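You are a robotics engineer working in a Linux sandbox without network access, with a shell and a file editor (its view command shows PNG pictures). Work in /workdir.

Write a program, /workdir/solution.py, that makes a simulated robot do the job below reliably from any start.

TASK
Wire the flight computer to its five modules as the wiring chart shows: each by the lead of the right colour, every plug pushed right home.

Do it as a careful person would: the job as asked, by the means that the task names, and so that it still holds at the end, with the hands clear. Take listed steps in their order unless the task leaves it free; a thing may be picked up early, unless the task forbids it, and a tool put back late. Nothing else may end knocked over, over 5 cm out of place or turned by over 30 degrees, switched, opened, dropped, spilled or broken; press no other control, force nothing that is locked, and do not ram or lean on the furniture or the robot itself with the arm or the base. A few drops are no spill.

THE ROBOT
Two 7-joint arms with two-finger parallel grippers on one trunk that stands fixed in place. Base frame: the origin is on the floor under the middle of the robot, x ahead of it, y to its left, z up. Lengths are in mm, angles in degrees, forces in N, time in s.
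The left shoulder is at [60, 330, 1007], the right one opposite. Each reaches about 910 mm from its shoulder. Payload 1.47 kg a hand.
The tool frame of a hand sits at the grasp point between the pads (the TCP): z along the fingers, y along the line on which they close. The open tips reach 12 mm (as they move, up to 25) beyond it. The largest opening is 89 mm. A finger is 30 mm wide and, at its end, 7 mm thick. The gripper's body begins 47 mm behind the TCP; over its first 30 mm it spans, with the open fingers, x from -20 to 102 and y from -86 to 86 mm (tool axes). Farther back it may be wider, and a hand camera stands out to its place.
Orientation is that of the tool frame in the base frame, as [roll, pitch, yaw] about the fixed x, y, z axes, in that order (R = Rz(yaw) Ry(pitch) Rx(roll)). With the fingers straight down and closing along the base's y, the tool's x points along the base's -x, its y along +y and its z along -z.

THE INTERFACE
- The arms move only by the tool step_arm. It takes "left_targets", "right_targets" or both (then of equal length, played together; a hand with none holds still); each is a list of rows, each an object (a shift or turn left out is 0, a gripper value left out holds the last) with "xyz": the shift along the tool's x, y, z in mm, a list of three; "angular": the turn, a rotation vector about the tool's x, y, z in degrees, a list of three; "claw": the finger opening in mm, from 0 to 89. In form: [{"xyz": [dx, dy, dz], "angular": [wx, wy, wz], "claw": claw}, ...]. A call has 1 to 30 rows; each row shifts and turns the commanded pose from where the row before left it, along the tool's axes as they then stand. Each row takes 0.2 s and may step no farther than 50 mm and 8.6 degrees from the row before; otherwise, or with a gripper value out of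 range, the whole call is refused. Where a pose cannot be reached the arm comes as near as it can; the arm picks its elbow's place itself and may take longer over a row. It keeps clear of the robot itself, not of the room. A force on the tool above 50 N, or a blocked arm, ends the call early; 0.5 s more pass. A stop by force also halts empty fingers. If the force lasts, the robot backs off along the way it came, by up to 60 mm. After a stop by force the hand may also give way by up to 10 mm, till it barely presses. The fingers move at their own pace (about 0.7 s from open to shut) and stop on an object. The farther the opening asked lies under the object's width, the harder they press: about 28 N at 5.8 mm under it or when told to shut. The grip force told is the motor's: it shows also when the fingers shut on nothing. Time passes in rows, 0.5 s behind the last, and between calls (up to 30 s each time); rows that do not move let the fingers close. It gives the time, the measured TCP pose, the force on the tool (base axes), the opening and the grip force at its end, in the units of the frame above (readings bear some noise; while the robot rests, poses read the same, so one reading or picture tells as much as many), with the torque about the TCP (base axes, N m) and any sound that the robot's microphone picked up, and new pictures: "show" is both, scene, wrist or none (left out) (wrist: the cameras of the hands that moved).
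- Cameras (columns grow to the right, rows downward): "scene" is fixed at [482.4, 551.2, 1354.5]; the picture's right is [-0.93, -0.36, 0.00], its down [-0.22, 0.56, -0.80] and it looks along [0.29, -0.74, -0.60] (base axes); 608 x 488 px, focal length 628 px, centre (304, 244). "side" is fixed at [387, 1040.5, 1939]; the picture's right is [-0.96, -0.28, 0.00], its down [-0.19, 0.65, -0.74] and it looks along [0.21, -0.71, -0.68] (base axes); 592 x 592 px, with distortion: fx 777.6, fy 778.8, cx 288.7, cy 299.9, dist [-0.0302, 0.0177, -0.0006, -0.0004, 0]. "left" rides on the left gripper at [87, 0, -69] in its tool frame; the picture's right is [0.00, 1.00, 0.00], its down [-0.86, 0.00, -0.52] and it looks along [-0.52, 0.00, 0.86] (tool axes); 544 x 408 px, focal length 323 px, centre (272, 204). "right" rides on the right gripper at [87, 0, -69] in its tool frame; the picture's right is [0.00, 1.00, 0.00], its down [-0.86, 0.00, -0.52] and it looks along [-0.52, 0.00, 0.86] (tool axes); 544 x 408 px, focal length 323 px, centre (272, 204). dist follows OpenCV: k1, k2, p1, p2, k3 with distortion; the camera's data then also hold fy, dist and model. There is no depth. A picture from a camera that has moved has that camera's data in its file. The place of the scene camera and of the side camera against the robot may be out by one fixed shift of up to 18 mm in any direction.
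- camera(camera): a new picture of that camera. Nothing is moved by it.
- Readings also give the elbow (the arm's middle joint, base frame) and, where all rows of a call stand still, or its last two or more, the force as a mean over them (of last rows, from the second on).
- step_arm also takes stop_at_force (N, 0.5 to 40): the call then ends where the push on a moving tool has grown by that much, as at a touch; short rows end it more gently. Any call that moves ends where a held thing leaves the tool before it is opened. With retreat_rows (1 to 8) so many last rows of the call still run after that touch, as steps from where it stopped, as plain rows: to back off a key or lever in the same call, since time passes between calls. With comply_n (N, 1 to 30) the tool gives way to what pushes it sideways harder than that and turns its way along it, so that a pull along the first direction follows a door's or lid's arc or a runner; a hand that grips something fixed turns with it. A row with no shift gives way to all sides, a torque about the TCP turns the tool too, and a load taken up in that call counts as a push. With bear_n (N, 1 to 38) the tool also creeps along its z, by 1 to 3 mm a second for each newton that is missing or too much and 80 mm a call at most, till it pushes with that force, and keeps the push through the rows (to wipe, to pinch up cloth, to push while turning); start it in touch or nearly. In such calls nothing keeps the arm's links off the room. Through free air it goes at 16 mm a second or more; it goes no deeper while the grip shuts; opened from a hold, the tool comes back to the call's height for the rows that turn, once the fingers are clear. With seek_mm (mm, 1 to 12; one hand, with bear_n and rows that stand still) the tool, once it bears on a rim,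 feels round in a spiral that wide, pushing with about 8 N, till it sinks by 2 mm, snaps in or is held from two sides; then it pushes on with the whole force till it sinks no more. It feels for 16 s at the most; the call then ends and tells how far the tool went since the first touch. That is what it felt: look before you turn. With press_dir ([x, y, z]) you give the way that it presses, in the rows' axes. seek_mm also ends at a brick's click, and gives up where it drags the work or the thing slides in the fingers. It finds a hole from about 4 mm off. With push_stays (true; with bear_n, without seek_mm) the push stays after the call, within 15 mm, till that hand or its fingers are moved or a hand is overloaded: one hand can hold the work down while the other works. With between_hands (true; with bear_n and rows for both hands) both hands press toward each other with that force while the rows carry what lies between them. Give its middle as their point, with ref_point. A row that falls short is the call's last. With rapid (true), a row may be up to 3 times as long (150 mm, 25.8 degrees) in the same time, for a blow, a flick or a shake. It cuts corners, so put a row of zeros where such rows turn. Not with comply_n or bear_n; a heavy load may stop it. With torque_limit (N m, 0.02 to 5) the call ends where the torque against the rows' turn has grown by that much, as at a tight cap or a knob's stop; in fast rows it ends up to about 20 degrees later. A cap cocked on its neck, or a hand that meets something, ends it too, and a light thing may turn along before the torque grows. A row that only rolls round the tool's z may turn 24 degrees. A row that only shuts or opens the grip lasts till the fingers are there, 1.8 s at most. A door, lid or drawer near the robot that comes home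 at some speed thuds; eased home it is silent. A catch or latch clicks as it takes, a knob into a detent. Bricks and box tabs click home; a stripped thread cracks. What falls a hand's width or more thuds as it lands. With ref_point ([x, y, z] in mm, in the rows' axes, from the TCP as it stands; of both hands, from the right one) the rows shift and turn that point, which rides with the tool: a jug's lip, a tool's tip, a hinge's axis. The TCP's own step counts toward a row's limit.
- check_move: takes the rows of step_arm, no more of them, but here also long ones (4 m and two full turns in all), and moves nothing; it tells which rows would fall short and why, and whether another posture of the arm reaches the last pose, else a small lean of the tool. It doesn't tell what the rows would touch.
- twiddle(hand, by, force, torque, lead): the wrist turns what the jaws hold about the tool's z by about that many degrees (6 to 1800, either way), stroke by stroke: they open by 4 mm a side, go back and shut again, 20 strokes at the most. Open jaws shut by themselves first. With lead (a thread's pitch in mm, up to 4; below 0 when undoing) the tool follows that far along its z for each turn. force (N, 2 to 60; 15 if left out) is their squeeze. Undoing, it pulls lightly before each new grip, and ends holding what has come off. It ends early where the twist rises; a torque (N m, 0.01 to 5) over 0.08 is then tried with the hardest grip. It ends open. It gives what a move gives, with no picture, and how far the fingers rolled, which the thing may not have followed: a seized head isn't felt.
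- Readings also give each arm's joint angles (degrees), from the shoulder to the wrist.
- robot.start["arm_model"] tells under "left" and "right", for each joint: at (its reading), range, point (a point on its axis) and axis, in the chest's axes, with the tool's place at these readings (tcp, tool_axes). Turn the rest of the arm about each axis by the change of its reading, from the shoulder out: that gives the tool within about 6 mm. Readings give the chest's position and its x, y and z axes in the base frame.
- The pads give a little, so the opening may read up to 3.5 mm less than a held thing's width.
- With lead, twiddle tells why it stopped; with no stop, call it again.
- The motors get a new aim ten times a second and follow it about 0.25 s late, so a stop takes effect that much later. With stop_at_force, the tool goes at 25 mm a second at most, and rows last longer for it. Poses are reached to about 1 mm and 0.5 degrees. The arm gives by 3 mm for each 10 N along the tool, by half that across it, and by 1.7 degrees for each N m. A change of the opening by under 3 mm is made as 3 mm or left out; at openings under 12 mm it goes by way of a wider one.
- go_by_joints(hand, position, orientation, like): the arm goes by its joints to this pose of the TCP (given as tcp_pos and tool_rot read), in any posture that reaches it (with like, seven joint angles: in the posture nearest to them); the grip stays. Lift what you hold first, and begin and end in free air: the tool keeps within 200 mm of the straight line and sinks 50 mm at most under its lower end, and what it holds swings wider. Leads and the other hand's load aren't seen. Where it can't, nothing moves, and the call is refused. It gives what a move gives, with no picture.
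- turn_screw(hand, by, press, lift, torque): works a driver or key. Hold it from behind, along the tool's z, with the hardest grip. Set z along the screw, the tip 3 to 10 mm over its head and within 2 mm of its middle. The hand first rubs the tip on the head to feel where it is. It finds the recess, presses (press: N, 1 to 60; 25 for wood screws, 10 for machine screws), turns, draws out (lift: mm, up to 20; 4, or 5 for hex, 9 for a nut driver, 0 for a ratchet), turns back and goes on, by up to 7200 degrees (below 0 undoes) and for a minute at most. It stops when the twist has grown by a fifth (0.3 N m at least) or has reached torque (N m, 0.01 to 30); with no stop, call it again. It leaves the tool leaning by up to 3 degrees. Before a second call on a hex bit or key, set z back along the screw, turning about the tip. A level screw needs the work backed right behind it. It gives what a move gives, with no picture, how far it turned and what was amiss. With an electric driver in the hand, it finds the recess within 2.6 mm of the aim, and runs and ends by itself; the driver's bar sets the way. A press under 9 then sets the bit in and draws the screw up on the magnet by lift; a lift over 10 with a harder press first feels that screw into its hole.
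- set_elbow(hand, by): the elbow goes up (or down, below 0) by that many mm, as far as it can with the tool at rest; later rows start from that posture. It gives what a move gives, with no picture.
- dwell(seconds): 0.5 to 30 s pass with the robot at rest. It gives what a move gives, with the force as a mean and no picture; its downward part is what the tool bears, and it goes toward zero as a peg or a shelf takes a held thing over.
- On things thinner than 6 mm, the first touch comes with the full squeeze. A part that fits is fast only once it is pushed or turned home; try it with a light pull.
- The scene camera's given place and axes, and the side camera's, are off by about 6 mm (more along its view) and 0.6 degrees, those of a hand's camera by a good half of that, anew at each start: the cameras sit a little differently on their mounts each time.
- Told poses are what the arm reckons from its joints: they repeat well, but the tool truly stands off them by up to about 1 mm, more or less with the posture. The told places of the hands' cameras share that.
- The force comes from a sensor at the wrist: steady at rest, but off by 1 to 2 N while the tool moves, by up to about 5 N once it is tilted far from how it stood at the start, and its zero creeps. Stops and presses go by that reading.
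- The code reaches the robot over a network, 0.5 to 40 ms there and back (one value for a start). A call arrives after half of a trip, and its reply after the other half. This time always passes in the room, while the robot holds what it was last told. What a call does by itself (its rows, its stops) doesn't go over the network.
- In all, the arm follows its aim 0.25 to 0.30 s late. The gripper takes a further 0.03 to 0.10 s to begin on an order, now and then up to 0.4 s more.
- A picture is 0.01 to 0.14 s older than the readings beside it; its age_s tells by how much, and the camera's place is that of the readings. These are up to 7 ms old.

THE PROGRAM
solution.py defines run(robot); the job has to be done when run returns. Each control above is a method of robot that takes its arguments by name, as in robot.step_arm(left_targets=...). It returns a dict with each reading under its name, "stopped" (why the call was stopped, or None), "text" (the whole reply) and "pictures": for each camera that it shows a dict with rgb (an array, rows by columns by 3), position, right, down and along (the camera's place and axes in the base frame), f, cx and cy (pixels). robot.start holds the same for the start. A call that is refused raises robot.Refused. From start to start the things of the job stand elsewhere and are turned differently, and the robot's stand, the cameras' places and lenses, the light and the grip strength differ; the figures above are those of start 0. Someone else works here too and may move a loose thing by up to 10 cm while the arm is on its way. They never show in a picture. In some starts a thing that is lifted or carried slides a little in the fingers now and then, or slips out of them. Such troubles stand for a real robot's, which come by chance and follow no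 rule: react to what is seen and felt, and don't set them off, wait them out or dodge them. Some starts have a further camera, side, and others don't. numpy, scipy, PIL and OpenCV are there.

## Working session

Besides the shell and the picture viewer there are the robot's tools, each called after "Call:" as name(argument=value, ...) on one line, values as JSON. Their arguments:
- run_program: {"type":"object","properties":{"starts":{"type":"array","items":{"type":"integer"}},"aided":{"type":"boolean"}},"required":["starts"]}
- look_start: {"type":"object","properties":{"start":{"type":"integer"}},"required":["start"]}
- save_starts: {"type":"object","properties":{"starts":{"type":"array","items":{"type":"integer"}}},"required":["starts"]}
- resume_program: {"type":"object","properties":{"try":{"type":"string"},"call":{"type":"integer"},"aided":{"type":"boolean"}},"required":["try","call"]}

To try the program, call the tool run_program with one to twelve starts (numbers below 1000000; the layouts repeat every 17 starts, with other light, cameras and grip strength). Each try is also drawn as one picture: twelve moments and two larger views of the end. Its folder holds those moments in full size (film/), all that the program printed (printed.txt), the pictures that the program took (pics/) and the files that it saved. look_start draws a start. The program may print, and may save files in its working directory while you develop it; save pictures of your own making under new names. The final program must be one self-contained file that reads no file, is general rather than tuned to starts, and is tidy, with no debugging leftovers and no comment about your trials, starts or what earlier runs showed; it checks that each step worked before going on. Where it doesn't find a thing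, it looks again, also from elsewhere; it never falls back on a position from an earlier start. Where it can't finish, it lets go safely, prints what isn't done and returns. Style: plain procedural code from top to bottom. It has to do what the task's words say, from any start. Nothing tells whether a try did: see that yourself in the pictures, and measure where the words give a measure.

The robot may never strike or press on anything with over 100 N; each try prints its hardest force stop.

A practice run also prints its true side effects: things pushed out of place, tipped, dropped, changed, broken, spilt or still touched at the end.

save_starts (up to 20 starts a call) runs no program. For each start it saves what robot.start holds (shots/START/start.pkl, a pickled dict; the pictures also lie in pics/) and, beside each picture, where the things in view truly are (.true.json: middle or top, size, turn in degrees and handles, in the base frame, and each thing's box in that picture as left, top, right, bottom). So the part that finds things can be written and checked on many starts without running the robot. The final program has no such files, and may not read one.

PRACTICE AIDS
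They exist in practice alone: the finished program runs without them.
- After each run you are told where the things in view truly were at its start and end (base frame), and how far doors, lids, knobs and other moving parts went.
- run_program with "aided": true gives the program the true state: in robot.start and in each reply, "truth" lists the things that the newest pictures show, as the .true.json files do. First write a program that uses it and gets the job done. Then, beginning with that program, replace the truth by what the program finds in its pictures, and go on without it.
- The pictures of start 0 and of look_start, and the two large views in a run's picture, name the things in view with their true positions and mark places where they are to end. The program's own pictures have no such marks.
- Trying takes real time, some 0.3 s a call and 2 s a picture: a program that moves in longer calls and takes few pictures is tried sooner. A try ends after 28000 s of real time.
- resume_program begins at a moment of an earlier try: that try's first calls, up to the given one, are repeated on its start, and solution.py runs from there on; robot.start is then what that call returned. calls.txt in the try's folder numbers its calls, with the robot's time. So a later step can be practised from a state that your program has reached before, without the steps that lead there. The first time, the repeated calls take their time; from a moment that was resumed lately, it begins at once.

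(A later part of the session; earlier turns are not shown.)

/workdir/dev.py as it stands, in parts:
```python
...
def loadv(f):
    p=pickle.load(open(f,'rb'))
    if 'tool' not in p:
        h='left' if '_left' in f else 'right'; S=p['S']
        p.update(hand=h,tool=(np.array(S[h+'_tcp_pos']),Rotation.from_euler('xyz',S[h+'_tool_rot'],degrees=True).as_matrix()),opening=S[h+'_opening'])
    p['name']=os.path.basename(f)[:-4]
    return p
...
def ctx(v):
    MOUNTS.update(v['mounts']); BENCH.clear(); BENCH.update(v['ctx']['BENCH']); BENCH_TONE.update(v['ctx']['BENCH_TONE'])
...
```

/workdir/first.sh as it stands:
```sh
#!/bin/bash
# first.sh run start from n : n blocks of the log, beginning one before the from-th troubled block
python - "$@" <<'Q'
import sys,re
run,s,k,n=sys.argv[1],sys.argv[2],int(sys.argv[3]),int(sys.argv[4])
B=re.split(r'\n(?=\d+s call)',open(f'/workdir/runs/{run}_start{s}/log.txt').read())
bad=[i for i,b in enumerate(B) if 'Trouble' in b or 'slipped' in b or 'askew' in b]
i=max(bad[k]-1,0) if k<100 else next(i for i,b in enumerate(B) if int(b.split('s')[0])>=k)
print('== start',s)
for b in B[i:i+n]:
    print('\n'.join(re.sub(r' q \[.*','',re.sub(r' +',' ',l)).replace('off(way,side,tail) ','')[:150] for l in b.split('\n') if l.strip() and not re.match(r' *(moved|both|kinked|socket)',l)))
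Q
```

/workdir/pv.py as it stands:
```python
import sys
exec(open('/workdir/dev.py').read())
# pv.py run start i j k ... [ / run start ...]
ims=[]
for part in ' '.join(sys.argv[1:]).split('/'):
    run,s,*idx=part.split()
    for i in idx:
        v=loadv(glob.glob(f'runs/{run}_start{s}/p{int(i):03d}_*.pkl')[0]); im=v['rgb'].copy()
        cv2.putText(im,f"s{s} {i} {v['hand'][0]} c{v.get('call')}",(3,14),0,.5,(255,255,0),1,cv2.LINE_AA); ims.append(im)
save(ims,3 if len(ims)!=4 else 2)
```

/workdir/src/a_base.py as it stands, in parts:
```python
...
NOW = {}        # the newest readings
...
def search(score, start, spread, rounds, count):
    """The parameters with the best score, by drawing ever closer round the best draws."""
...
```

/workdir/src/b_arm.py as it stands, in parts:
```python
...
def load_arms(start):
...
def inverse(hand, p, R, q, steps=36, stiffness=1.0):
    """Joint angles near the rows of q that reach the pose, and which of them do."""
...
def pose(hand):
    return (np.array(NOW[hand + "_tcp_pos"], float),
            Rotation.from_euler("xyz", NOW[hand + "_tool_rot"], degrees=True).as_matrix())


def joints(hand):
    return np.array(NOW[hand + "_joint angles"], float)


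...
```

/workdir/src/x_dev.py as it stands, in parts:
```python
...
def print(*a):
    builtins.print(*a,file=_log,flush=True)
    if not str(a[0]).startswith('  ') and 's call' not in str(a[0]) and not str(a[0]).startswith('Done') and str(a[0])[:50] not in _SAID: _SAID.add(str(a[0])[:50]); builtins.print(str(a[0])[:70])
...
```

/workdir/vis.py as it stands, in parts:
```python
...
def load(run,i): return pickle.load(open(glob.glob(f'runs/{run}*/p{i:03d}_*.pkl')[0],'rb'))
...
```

View /workdir/v/a.png

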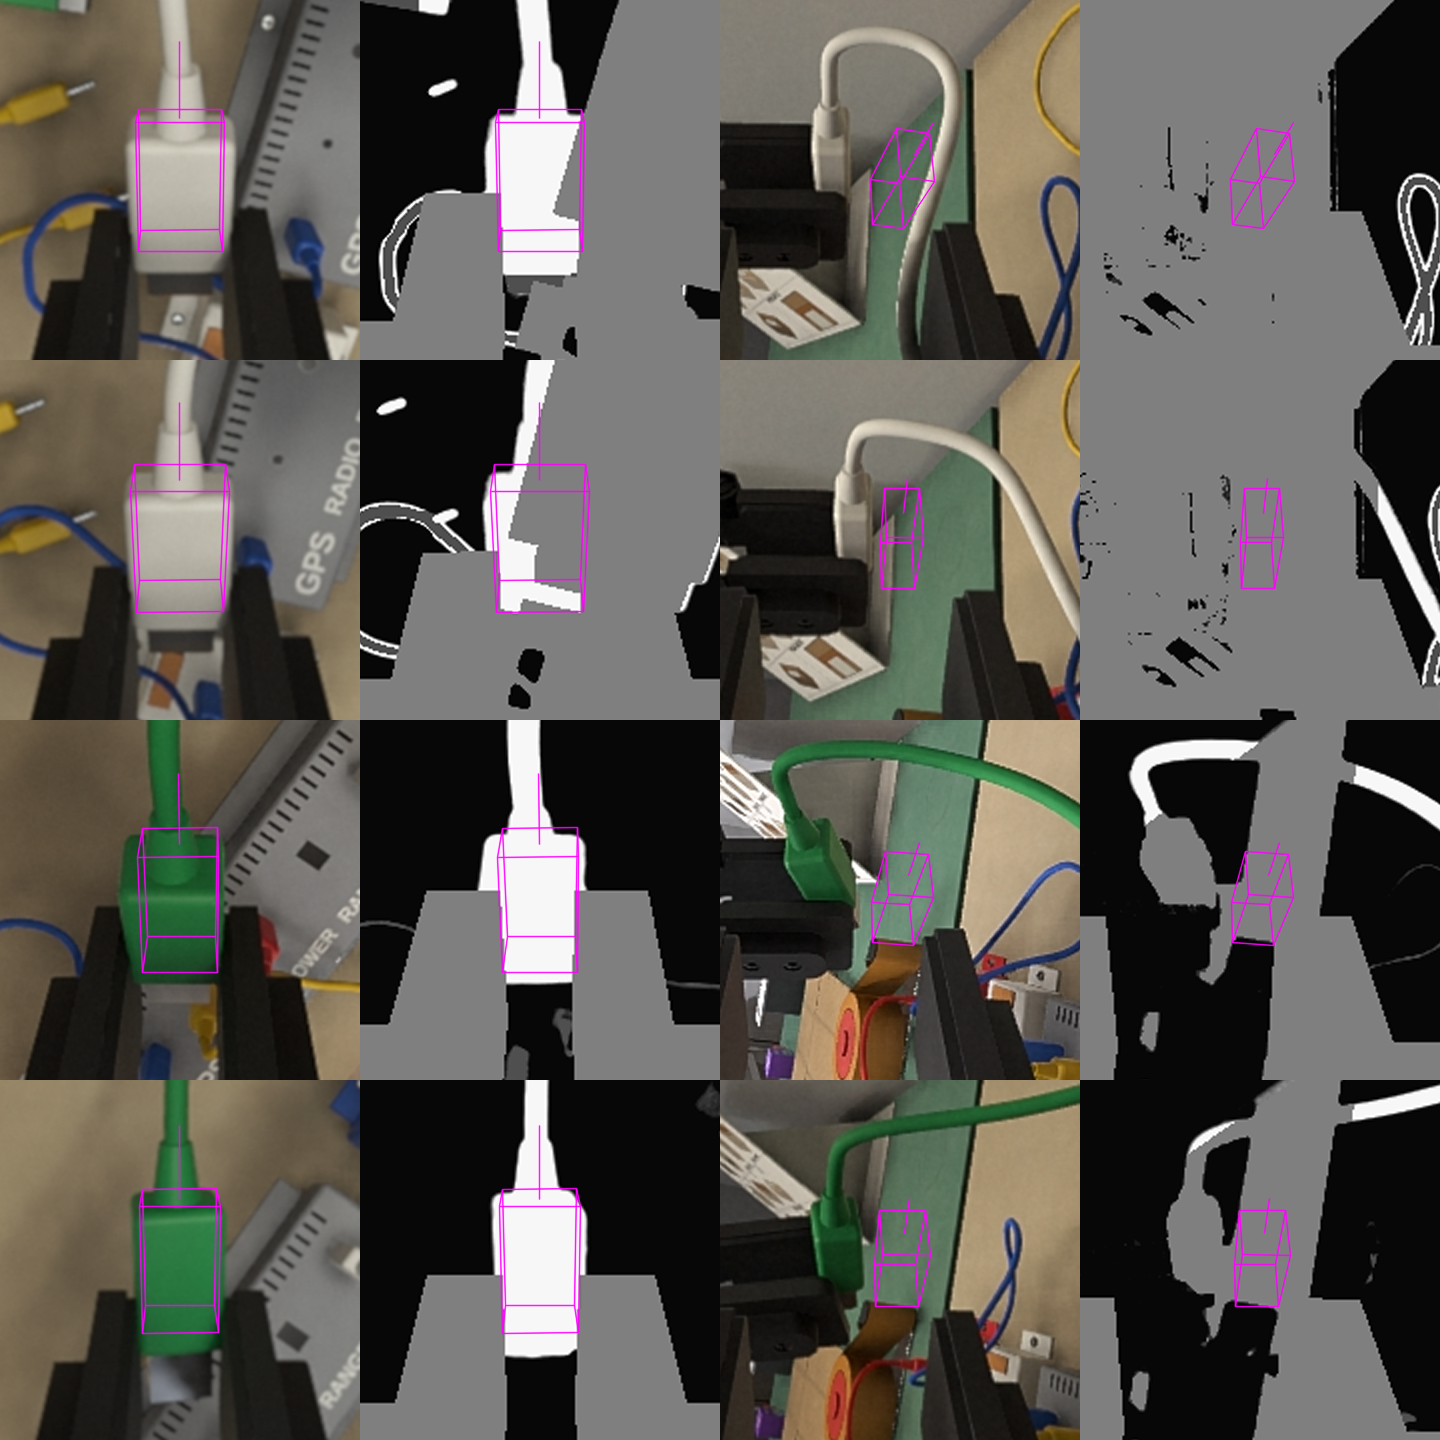

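```bash
cd /workdir; ./first.sh 026 5 345 4 | grep -v seen; ./first.sh 026 13 877 1;  ./first.sh 026 13 916 5; ./first.sh 026 9 863 3; ./first.sh 026 14 92 2
```

```text
== start 5
371s call 296 pic 63 yellow done 0 L front R None
 hangs [667.7 -69.4 919.9] off [ 9. -0.4 0.7] tail [0.01, 0.0, 1.0] twist 5 awk 0.00 err [-0.3 1.6 4.4] tilt 3 yaw -162.0 z [888.0, 941.0]
 relook [ 0.3 -0.3 -0.5] tail [0.01, 0.01, 1.0] share 0.92 err [-0.1 1.3 4. ] tilt 3 yaw -162.0 z [888.0, 941.0]
 shut 12.0 F [ 0.1 -0.7 -0.6] lean 21
 in right pic 67 [-0.5 -0.5 -3.9] tilt 1 wanted 1
400s call 321 pic 68 yellow done 0 L front R rear
 in right pic 68 [-0.8 -0.8 -3.4] tilt 1 wanted 0
 seek right snap True 3.5s went [ -1.2 -0.4 -16.9] turned 2.5 open 12.0 F [-0.4 -0.7 -0.2] ['h: [-0.4, -0.2, -11.9]']
417s call 335 pic 70 yellow done 1 L front R None
 in left pic 70 [ 6. -0.2 -7.3] tilt 113 wanted 75
 slid [ 5.2 43.5 -6.6] area 255 err [ 0.3 -0.4 2.1] tilt 113 yaw 14.0 z [910.0, 942.0]
 arrived True dF [-3.9 -1.9 -0.1] grip 26.4
 taken 15.6 12.4 dF [-1.7 -4.4 0.7]
 !! 347 ['heard: thud']
 !! stopped 347 step_arm stopped in row 1 (right hand): the held thing left the tool; the commanded pose is now the measured one
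 in right pic 73 [ -31.8 -163.3 -10.4] tilt 53 wanted 75
The yellow lead has slipped out of the right hand.
Trouble: the right hand does not hold the plug well
444s call 358 pic 74 yellow done 1 L None R None
 !! 365 ['heard: pop']
 !! askew right rear 15.2
== start 13
877s call 695 pic 134 green done 0 L front R None
 hangs [ 678.3 -161.6 941.8] off [20.3 17.7 22.7] tail [-0.65, 0.03, 0.76] twist 76 awk 0.00 err [ 0.9 1.3 -0. ] tilt 42 yaw -91.0 z [917.0, 965.0]
Trouble: there is no place that both hands reach
== start 13
916s call 722 pic 137 green done 0 L None R None
 seen [ 741.6 -104.4 753. ] tail [0.33, 0.81, -0.49] thin [0.93, -0.37, 0.01] err [0.3 2.7 3.5] tilt 99 yaw -114.0 z [738.0, 762.0]
 choice left front [-19.5 0. 20. ] at [ 741.6 -104.4 753. ] width 15.5 cost 6 way [0.35, -0.59, -0.73]
 relook [-0. -0. -1.8] tail [0.37, 0.87, -0.32] share 0.70 err [0.2 2.6 1.6] tilt 99 yaw -114.0 z [738.0, 762.0]
 short 4.75 off [-3.3 14. 15.9] F [-1.1 1.3 1.1]
Trouble: there is no room for the fingers
954s call 751 pic 142 green done 0 L None R None
 seen [ 741.5 -104.7 753.2] tail [0.37, 0.78, -0.5] thin [0.91, -0.41, 0.02] err [0.1 2.5 3.7] tilt 99 yaw -114.0 z [738.0, 762.0]
 choice left front [-19.5 0. 19.5] at [ 741.5 -104.7 753.2] width 15.5 cost 72 way [0.31, -0.61, -0.73]
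 relook [-0.2 -0.2 -2. ] tail [0.38, 0.86, -0.33] share 0.67 err [-0. 2.3 1.5] tilt 99 yaw -114.0 z [738.0, 762.0]
 short 4.5 off [-3.9 15.7 15.9] F [-0.7 1.2 0.9]
Trouble: there is no room for the fingers
991s call 779 pic 147 green done 0 L None R None
 seen [ 741.7 -104.4 752.7] tail [0.34, 0.83, -0.45] thin [0.93, -0.36, 0.03] err [0.3 2.8 3.2] tilt 99 yaw -114.0 z [738.0, 762.0]
 choice right carry [ 0. 0. 19.] at [680. -45.9 747.1] width 3.4 cost 77 way [-0.0, 0.0, -1.0]
 !! stopped 803 step_arm stopped in row 4 (right hand): the force on the tool changed by as much as was asked; the commanded pose now l
 shut 3.3 F [-0.3 -0.3 0.6]
 in right pic 151 [ 73.1 15.5 -73.8] tilt 61 wanted 90
1025s call 807 pic 152 green done 0 L None R carry
 lay right [723. 40. 786.8] yaw -90 from [ 656. -111.3 1192.1] [ 0. 0. 0.5 50. ] cost -37 finite 85
1044s call 816 pic 152 green done 0 L None R None
 !! 818 ['heard: thud, thud']
Trouble: the lead is not in sight
== start 9
863s call 651 pic 126 green done 0 L front R None
 hangs [ 668.2 -191.4 1003.8] off [ 9.8 27.8 84.6] tail [0.28, -0.04, 0.96] twist 4 awk 0.08 err [-0.1 4.7 -1.1] tilt 32 yaw 89.0 z [978.0, 1029.0]
 hangs [ 653.2 -221.4 918.7] off [-5.1 -2.2 -0.5] tail [0.46, -0.09, 0.88] twist -11 awk 0.33 err [-0.2 3.7 0.8] tilt 32 yaw 69.0 z [891.0, 943.0]
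 hangs [ 653.3 -221.8 920. ] off [-5. -2.6 0.8] tail [0.47, -0.09, 0.88] twist -11 awk 0.36 err [-0.1 3.3 2.1] tilt 32 yaw 69.0 z [891.0, 943.0]
 relook [ 1.1 -1. -1.3] tail [0.47, -0.08, 0.88] share 0.91 err [1. 2.3 0.8] tilt 32 yaw 69.0 z [891.0, 943.0]
 shut 16.5 F [-0.2 0.1 0.3] lean 15
 in right pic 136 [13.4 -2.4 5.6] tilt 33 wanted 28
 !! askew right rear 16.5
941s call 715 pic 137 green done 0 L front R carry
944s call 717 pic 137 green done 0 L front R None
 hangs [ 663.9 -222.2 919.3] off [ 5.5 -3. 0.1] tail [0.44, -0.08, 0.89] twist -11 awk 0.32 err [-0.6 3.9 2.4] tilt 31 yaw 68.0 z [890.0, 942.0]
 hangs [ 656.5 -217.2 918.5] off [-1.8 2. -0.7] tail [0.45, 0.08, 0.89] twist -8 awk 0.34 err [-0.9 3.7 1.6] tilt 31 yaw 89.0 z [890.0, 942.0]
 hangs [ 656.4 -217.3 919.2] off [-1.9 1.8 0.1] tail [0.44, 0.08, 0.89] twist -5 awk 0.33 err [-1. 3.6 2.3] tilt 31 yaw 89.0 z [890.0, 942.0]
 relook [ 0.6 -0.4 -1. ] tail [0.46, 0.09, 0.88] share 0.95 err [-0.4 3.2 1.3] tilt 31 yaw 89.0 z [890.0, 942.0]
 shut 15.5 F [-0.2 -0.1 0. ] lean 15
 in right pic 147 [ 7.1 -2.4 1.9] tilt 31 wanted 28
 !! askew right rear 15.5Traceback (most recent call last):
  File "<stdin>", line 5, in <module>
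IndexError: list index out of range
```

```bash
cd /workdir; ./first.sh 026 9 660 5 | cut -c1-130; grep -A7 '^92s' runs/026_start14/log.txt | grep -v moved | cut -c1-150; grep -E 'hangs|relook' runs/026_start14/log.txt | head -8 | cut -c1-150; python pv.py 026 9 105 109 113 116 120 127
```

```text
== start 9
661s call 506 pic 101 red done 1 L rear R None
 in left pic 101 [ 0.9 -0.3 -0.4] tilt 1 wanted 0
 seek left snap True 6.1s went [ -1.2 0.4 -19.3] turned 2.7 open 12.0 F [ 0.8 -0.3 -0.2] ['uch: [-0.6, 0.5, -8.4]']
680s call 518 pic 103 green done 0 L None R None
 seen [ 720.2 -137.5 747. ] tail [0.97, -0.24, -0.06] thin [0.06, -0.02, 1.0] err [2.2 1.7 1.1] tilt 90 yaw -105.0 z [740.0, 753.0
 seen [733.9 -83.6 747. ] tail [0.97, -0.22, -0.06] thin [0.06, -0.01, 1.0] err [2. 1.6 1.1] tilt 90 yaw -105.0 z [740.0, 753.0]
 choice right carry [ 0. 0. 20.5] at [ 720.2 -137.5 747. ] width 15.5 cost 75 way [-0.06, 0.03, -1.0]
 relook [ 0.1 -1.2 0.1] tail [0.97, -0.24, -0.07] share 0.99 err [2.4 0.5 1.2] tilt 90 yaw -105.0 z [740.0, 753.0]
 shut 15.5 F [-0.4 -0.1 0. ]
 in right pic 108 [-0.1 -0.9 -1.7] tilt 84 wanted 88
714s call 546 pic 109 green done 0 L None R carry
 lay right [698.3 -40. 788.4] yaw -60 from [ 697.5 -236.2 1193.2] [ 0. 0. 0.5 50. ] cost -10 finite 129
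729s call 553 pic 109 green done 0 L None R None
 seen [701.2 -42.2 753.6] tail [0.45, -0.87, 0.21] thin [-0.57, -0.1, 0.81] err [ 0.8 -0.3 0.4] tilt 74 yaw -146.0 z [736.0, 769.0
 choice left front [-19.5 12. 20.5] at [701.2 -42.2 753.6] width 15.5 cost -21 way [0.26, -0.1, -0.96]
 relook [-1.4 -1.7 -3.5] tail [0.44, -0.89, 0.07] share 0.73 err [ 2.4 2. -3. ] tilt 74 yaw -144.0 z [736.0, 770.0]
 short 2.75 off [-2. 2. 3.2] F [ 0. -0.1 -0.2]
Trouble: there is no room for the fingers
774s call 586 pic 114 green done 0 L None R None
 seen [ 768.3 -170.3 748.9] tail [0.16, 0.99, 0.02] thin [0.96, -0.15, -0.23] err [1.2 3.7 2.9] tilt 90 yaw -11.0 z [740.0, 753.0]
 choice right carry [ 0. 0. 18.5] at [ 768.3 -170.3 748.9] width 15.5 cost 88 way [0.05, 0.01, -1.0]
 relook [-0.3 -0.4 -0.3] tail [0.17, 0.98, -0.05] share 1.00 err [0.9 3.3 2.7] tilt 90 yaw -11.0 z [740.0, 753.0]
 shut 15.5 F [-0.4 0.5 1.1]
 in right pic 119 [ 2.7 -0.2 -3.9] tilt 87 wanted 90
92s call 74 pic 17 blue done 0 L None R front
   both #18 cost 69 right [ 606.  -225.6 1227.5] [ -7.  -9.   1. 109.  69.  60. -88.] other [ 648.5 -142.2  940.1] [ 41.  42.   1. 102.  12. -33.  -8.
   hangs [ 676.6 -159.   976.7] off [17.4 -9.3 57.1] tail [0.32, -0.55, 0.77] twist -14 awk 0.51 err [ 2.2 -0.1  1.5] tilt 44 yaw 120.0 z [951.0, 997.
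   both #14 cost 137 right [ 566.3 -121.  1170.1] [ 24. -17.   4. 126. -75.  31.  89.] other [ 647.3 -144.3  940.1] [ 50.  46.   0.  93.  46. -35. -31
   hangs [ 660.7 -152.9  918.8] off [ 1.5 -3.3 -0.8] tail [-0.36, -0.52, 0.78] twist -30 awk 0.14 err [ 2.2 -1.1  1.6] tilt 43 yaw 60.0 z [893.0, 939.
   both #20 cost 247 right [ 585.3 -215.4 1171.7] [ -3. -13.  -1. 120.  73.  55. -96.] other [ 646.2 -151.   940.1] [ 54.  43.  -5.  81. -86.  48. 117
   relook [-0.2 -0.7  0. ] tail [1.0, 0.0, -0.05] share 0.90 err [1.4 0.7 1.1] tilt 90 yaw -88.0 z [740.0, 752.0]
   hangs [ 676.6 -159.   976.7] off [17.4 -9.3 57.1] tail [0.32, -0.55, 0.77] twist -14 awk 0.51 err [ 2.2 -0.1  1.5] tilt 44 yaw 120.0 z [951.0, 997.
   hangs [ 660.7 -152.9  918.8] off [ 1.5 -3.3 -0.8] tail [-0.36, -0.52, 0.78] twist -30 awk 0.14 err [ 2.2 -1.1  1.6] tilt 43 yaw 60.0 z [893.0, 939.
   hangs [ 655.6 -146.5  919. ] off [-3.6  3.1 -0.6] tail [0.31, -0.57, 0.76] twist -19 awk 0.37 err [2.2 0.3 1.9] tilt 44 yaw 120.0 z [893.0, 939.0]
   relook [ 0.6 -0.1 -1.7] tail [0.31, -0.57, 0.76] share 0.83 err [2.7 0.2 0.2] tilt 44 yaw 120.0 z [893.0, 939.0]
   hangs [ 655.2 -148.   913. ] off [-4.   1.6 -6.6] tail [0.35, -0.6, 0.72] twist -20 awk 0.44 err [2.7 0.9 1.9] tilt 47 yaw 120.0 z [888.0, 932.0]
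   hangs [ 661.2 -154.4  917.1] off [ 2.  -4.8 -2.5] tail [-0.39, -0.53, 0.75] twist -46 awk 0.06 err [ 3.8 -0.6 -0.1] tilt 46 yaw 60.0 z [893.0, 938.
   hangs [ 655.  -145.7  919.3] off [-4.2  4.  -0.3] tail [0.12, -0.68, 0.72] twist 29 awk 0.00 err [2.8 0.3 1.2] tilt 48 yaw 101.0 z [895.0, 939.0]
```

View /workdir/v/a.png

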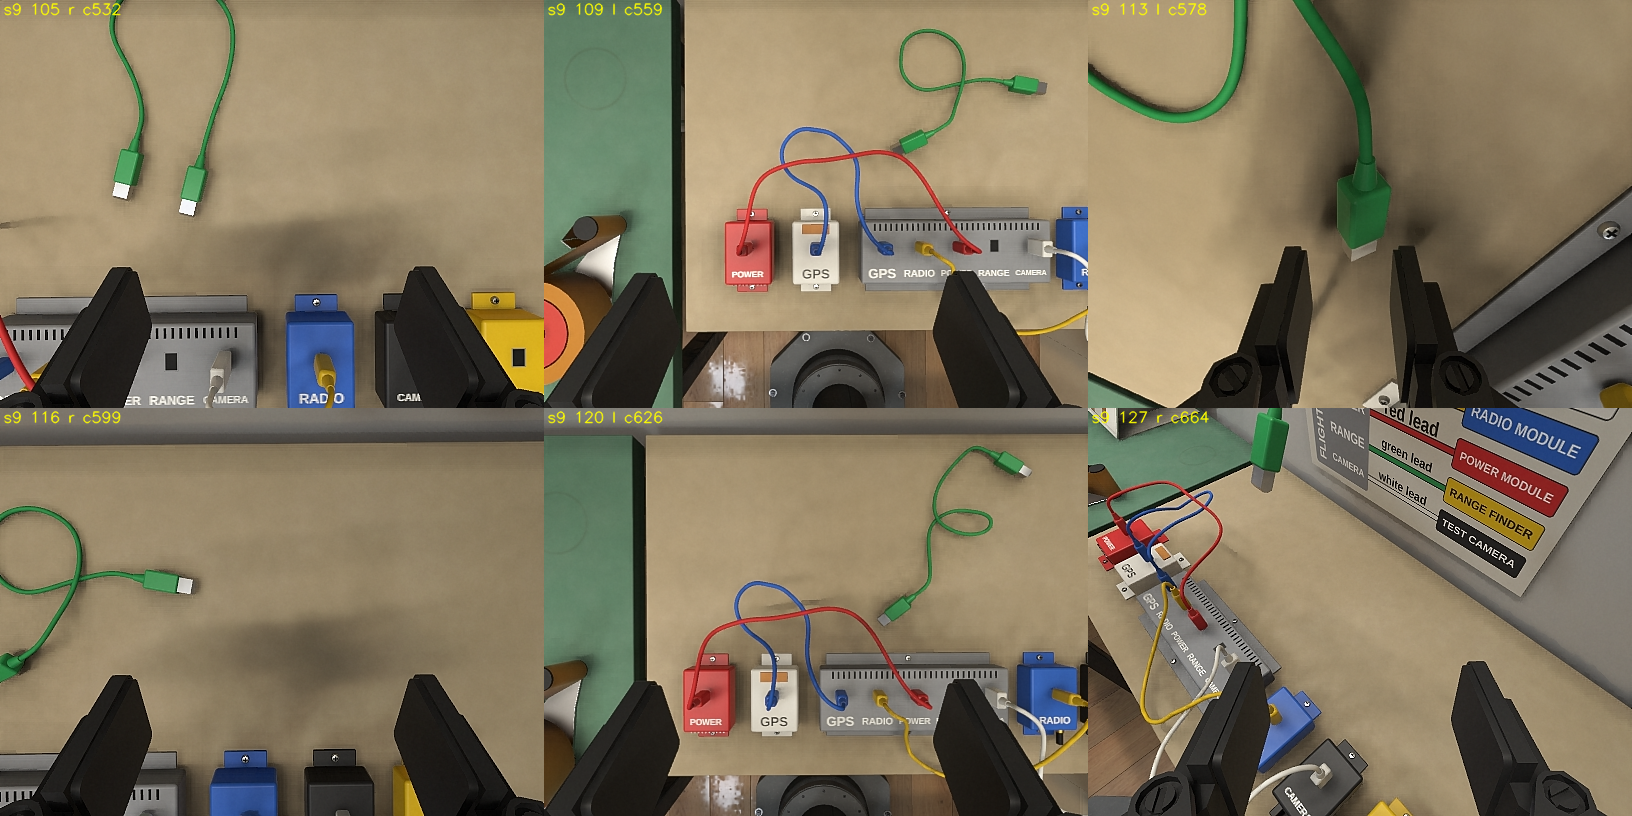

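```bash
cd /workdir; sed -n '577,583p' runs/026_start9/calls.txt | cut -c1-260; python - <<'E'
exec(open('dev.py').read())
st=pickle.load(open('shots/9/start.pkl','rb')); load_arms(st); NOW.update(st)
v=loadv(glob.glob('runs/026_start9/p113_*')[0]); ctx(v); NOW.update(v['S']); print(joints('left'),pose('left')[0]); 
p,R=pose('left'); q,ok=inverse('left',p+22*R[:,2],R,joints('left')); print(q,ok)
E
grep -h -E '^   choice left' runs/02[56]_*/log.txt | sed -E 's/.* at (\[[^]]*\]).* q (.*)/\1 \2/' | awk '{gsub(/[][]/,""); if ($7<62) print}' | head -20
```

```text
577 764.0 s dwell
578 764.0 s camera
579 765.5 s step_arm
580 766.2 s step_arm
581 767.0 s step_arm
582 767.9 s step_arm
583 769.2 s step_arm
[ 31.6  60.2   1.6  55.8 -12.2  59.2 -22.6] [685.2 -28.7 790. ]
[[ 31.3  62.6   1.5  55.  -12.3  57.5 -22.6]] [ True]
698.9 -17.6 753.  30. 61. -0. 57. -2. 59. 33.
745.3  95.1 746.6 20. 63.  0. 53. -0. 63. 22.
704.5  35.1 746.3 25. 62.  0. 54.  2. 65. 43.
684.6   8.3 752.3 32. 59. -6. 61.  7. 58. 76.
689.7  -3.3 749.7 29. 63. -1. 54.  3. 64. 50.
701.5 -34.1 746.5  30.  62.   3.  57.  -7.  51. 115.
719.7 -14.8 763.2   14.   71.   14.   43.   15.   62. -102.
709.2  -0.6 749.3  30.  64.   0.  50. -11.  65.   2.
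734.1  65.6 753.7  20.  67.   3.  46.  -6.  65. 103.
695.4   3.3 749.5  26.  63.  -0.  54.  -0.  61. -88.
723.   52.  749.3  20.  61.   6.  57.  -8.  61. -31.
783.7   8.3 749.2 23. 70.  2. 43.  2. 54. 24.
726.8  52.  746.7 24. 65. -1. 50.  2. 65. 44.
698.9 -14.6 753.4 31. 60. -1. 60. -2. 57. 37.
751.6  13.2 742.3 25. 70. -0. 42. -3. 58. 15.
734.2 108.4 746.1  13.  59.   8.  61. -10.  58. -52.
748.7  51.6 749.8  23.  65.   2.  52.  -9.  53. -26.
696.9  53.8 747.6  21.  60.   4.  58.  -4.  62. 113.
667.2 -61.6 753.3  29.  61.   7.  56.  -9.  61. -28.
769.2  -1.3 742.3  16.  67.  14.  52.  -3.  44. -31.
```

```bash
cd /workdir; python - <<'E'
import re,glob
for f in sorted(glob.glob('runs/02[356]_start*/log.txt')):
    for b in re.split(r'\n(?=\d+s call)',open(f).read()):
        c=re.search(r'choice (\w+) (\w+) .* at \[(.*?)\].* q \[(.*?)\]',b)
        if c and 'relook' in b and 'no longer' not in b:
            q=[float(x) for x in c[4].split()]; s=re.search(r'short (\S+) off \[(.*?)\] F \[(.*?)\]',b)
            if q[3]<54 or (s and float(s[1])<=4): print(f[5:16],c[1][0],' '.join(c[3].split()),[int(x) for x in q],'SHORT '+' '.join(s[0].split()) if s else 'ok')
E
```

```text
023_start14 r 783. -282.6 746.8 [-1, 66, 4, 47, 4, 69, -2] ok
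023_start8/ l 693.3 7.8 746.9 [27, 64, -1, 51, 6, 66, 57] ok
023_start8/ r 787.8 -320.1 744.9 [0, 65, 1, 50, -2, 65, -13] ok
025_start13 l 745.3 95.1 746.6 [20, 63, 0, 53, 0, 63, 22] ok
025_start13 r 730.6 -123.7 746.9 [18, 63, -3, 53, 6, 64, 49] ok
025_start13 l 719.7 -14.8 763.2 [14, 71, 14, 43, 15, 62, -102] ok
025_start13 l 709.2 -0.6 749.3 [30, 64, 0, 50, -11, 65, 2] ok
025_start13 r 754.3 -65.1 748.1 [19, 66, 1, 48, 6, 58, 48] ok
025_start13 l 734.1 65.6 753.7 [20, 67, 3, 46, -6, 65, 103] ok
025_start13 l 783.7 8.3 749.2 [23, 70, 2, 43, 2, 54, 24] ok
025_start14 l 726.8 52. 746.7 [24, 65, -1, 50, 2, 65, 44] ok
025_start3/ r 791.5 -228.5 746.2 [10, 64, 0, 52, -10, 61, -19] ok
025_start3/ l 748.7 51.6 749.8 [23, 65, 2, 52, -9, 53, -26] ok
025_start3/ r 721. -121.1 747.6 [16, 64, 1, 50, 3, 69, 37] ok
025_start3/ l 770.4 93.6 747. [14, 66, 7, 49, -2, 56, -138] ok
025_start3/ l 648.6 -117.7 750.6 [32, 67, 15, 47, -19, 64, -150] ok
025_start3/ l 732.3 67.2 754.8 [14, 52, 9, 78, -11, 34, -36] SHORT short -1.5 off [-0.2 -0.8 5.8] F [-1.2 0.7 1.1]
025_start3/ l 654.9 -55.7 749.5 [41, 67, -17, 48, 16, 62, 164] ok
025_start5/ l 733. 63.3 750.7 [34, 68, -21, 48, 13, 59, 162] ok
025_start5/ l 718.9 -93.1 751.5 [41, 67, -4, 52, -33, 50, -26] SHORT short 0.5 off [0.5 0.6 8.1] F [0.3 0.6 0.9]
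025_start5/ l 690. -50. 749.1 [31, 66, 2, 47, -4, 66, 8] ok
025_start5/ l 689.1 -51.5 749.6 [31, 67, 2, 46, -4, 66, 9] ok
025_start5/ l 722.2 -79.4 752.3 [44, 72, -24, 46, 19, 45, 165] ok
025_start5/ l 752.6 109.7 750.8 [23, 69, -13, 45, 14, 60, 162] ok
025_start5/ l 739. 77.1 750.8 [22, 67, -3, 45, -3, 64, -91] ok
025_start5/ l 728.6 121.9 751.8 [16, 63, -4, 52, 9, 68, -59] ok
026_start3/ l 694.4 -24.7 746.7 [24, 66, 6, 47, 2, 68, 10] ok
026_start3/ r 721.1 -121.2 747.5 [16, 63, 0, 52, 3, 68, 37] ok
026_start3/ l 730.2 58.2 750.1 [21, 63, -1, 53, 3, 60, -75] ok
026_start5/ l 713.5 6.7 747. [25, 63, 3, 53, -5, 63, -6] ok
026_start6/ l 725.4 -72.1 747.9 [31, 68, 1, 46, 1, 54, 33] ok
026_start9/ l 701.2 -42.2 753.6 [32, 63, 1, 54, -12, 58, -23] SHORT short 2.75 off [-2. 2. 3.2] F [ 0. -0.1 -0.2]
026_start9/ r 768.3 -170.3 748.9 [14, 67, -4, 46, 4, 64, -69] ok
```

```bash
cd /workdir && ls && wc -l src/*.py
```

```text
ax.py
brief.sh
build.sh
dev.py
ed.py
first.sh
hang_cases.py
ins.py
lg.sh
old
passes.py
pics
pv.py
runs
sheet.py
shots
solution.py
src
start0
steps.sh
t1.py
t10.py
t11.py
t12.py
t13.py
t14.py
t15.py
t16.py
t17.py
t18.py
t19.py
t2.py
t20.py
t21.py
t22.py
t23.py
t24.py
t25.py
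t26.py
t27.py
t28.py
t29.py
t3.py
t30.py
t31.py
t32.py
t33.py
t34.py
t35.py
t36.py
t37.py
t38.py
t39.py
t4.py
t40.py
t41.py
t42.py
t43.py
t44.py
t45.py
t5.py
t6.py
t7.py
t8.py
t9.py
tr.py
v
vis.py
zv.py
   75 src/a_base.py
  238 src/b_arm.py
  103 src/c_see.py
  177 src/d_row.py
  197 src/e_plug.py
  491 src/f_hands.py
  176 src/g_job.py
   47 src/x_dev.py
   32 src/x_e1.py
   25 src/x_e2.py
   12 src/x_e3.py
   20 src/x_faults.py
   26 src/x_survey.py
 1619 total
```

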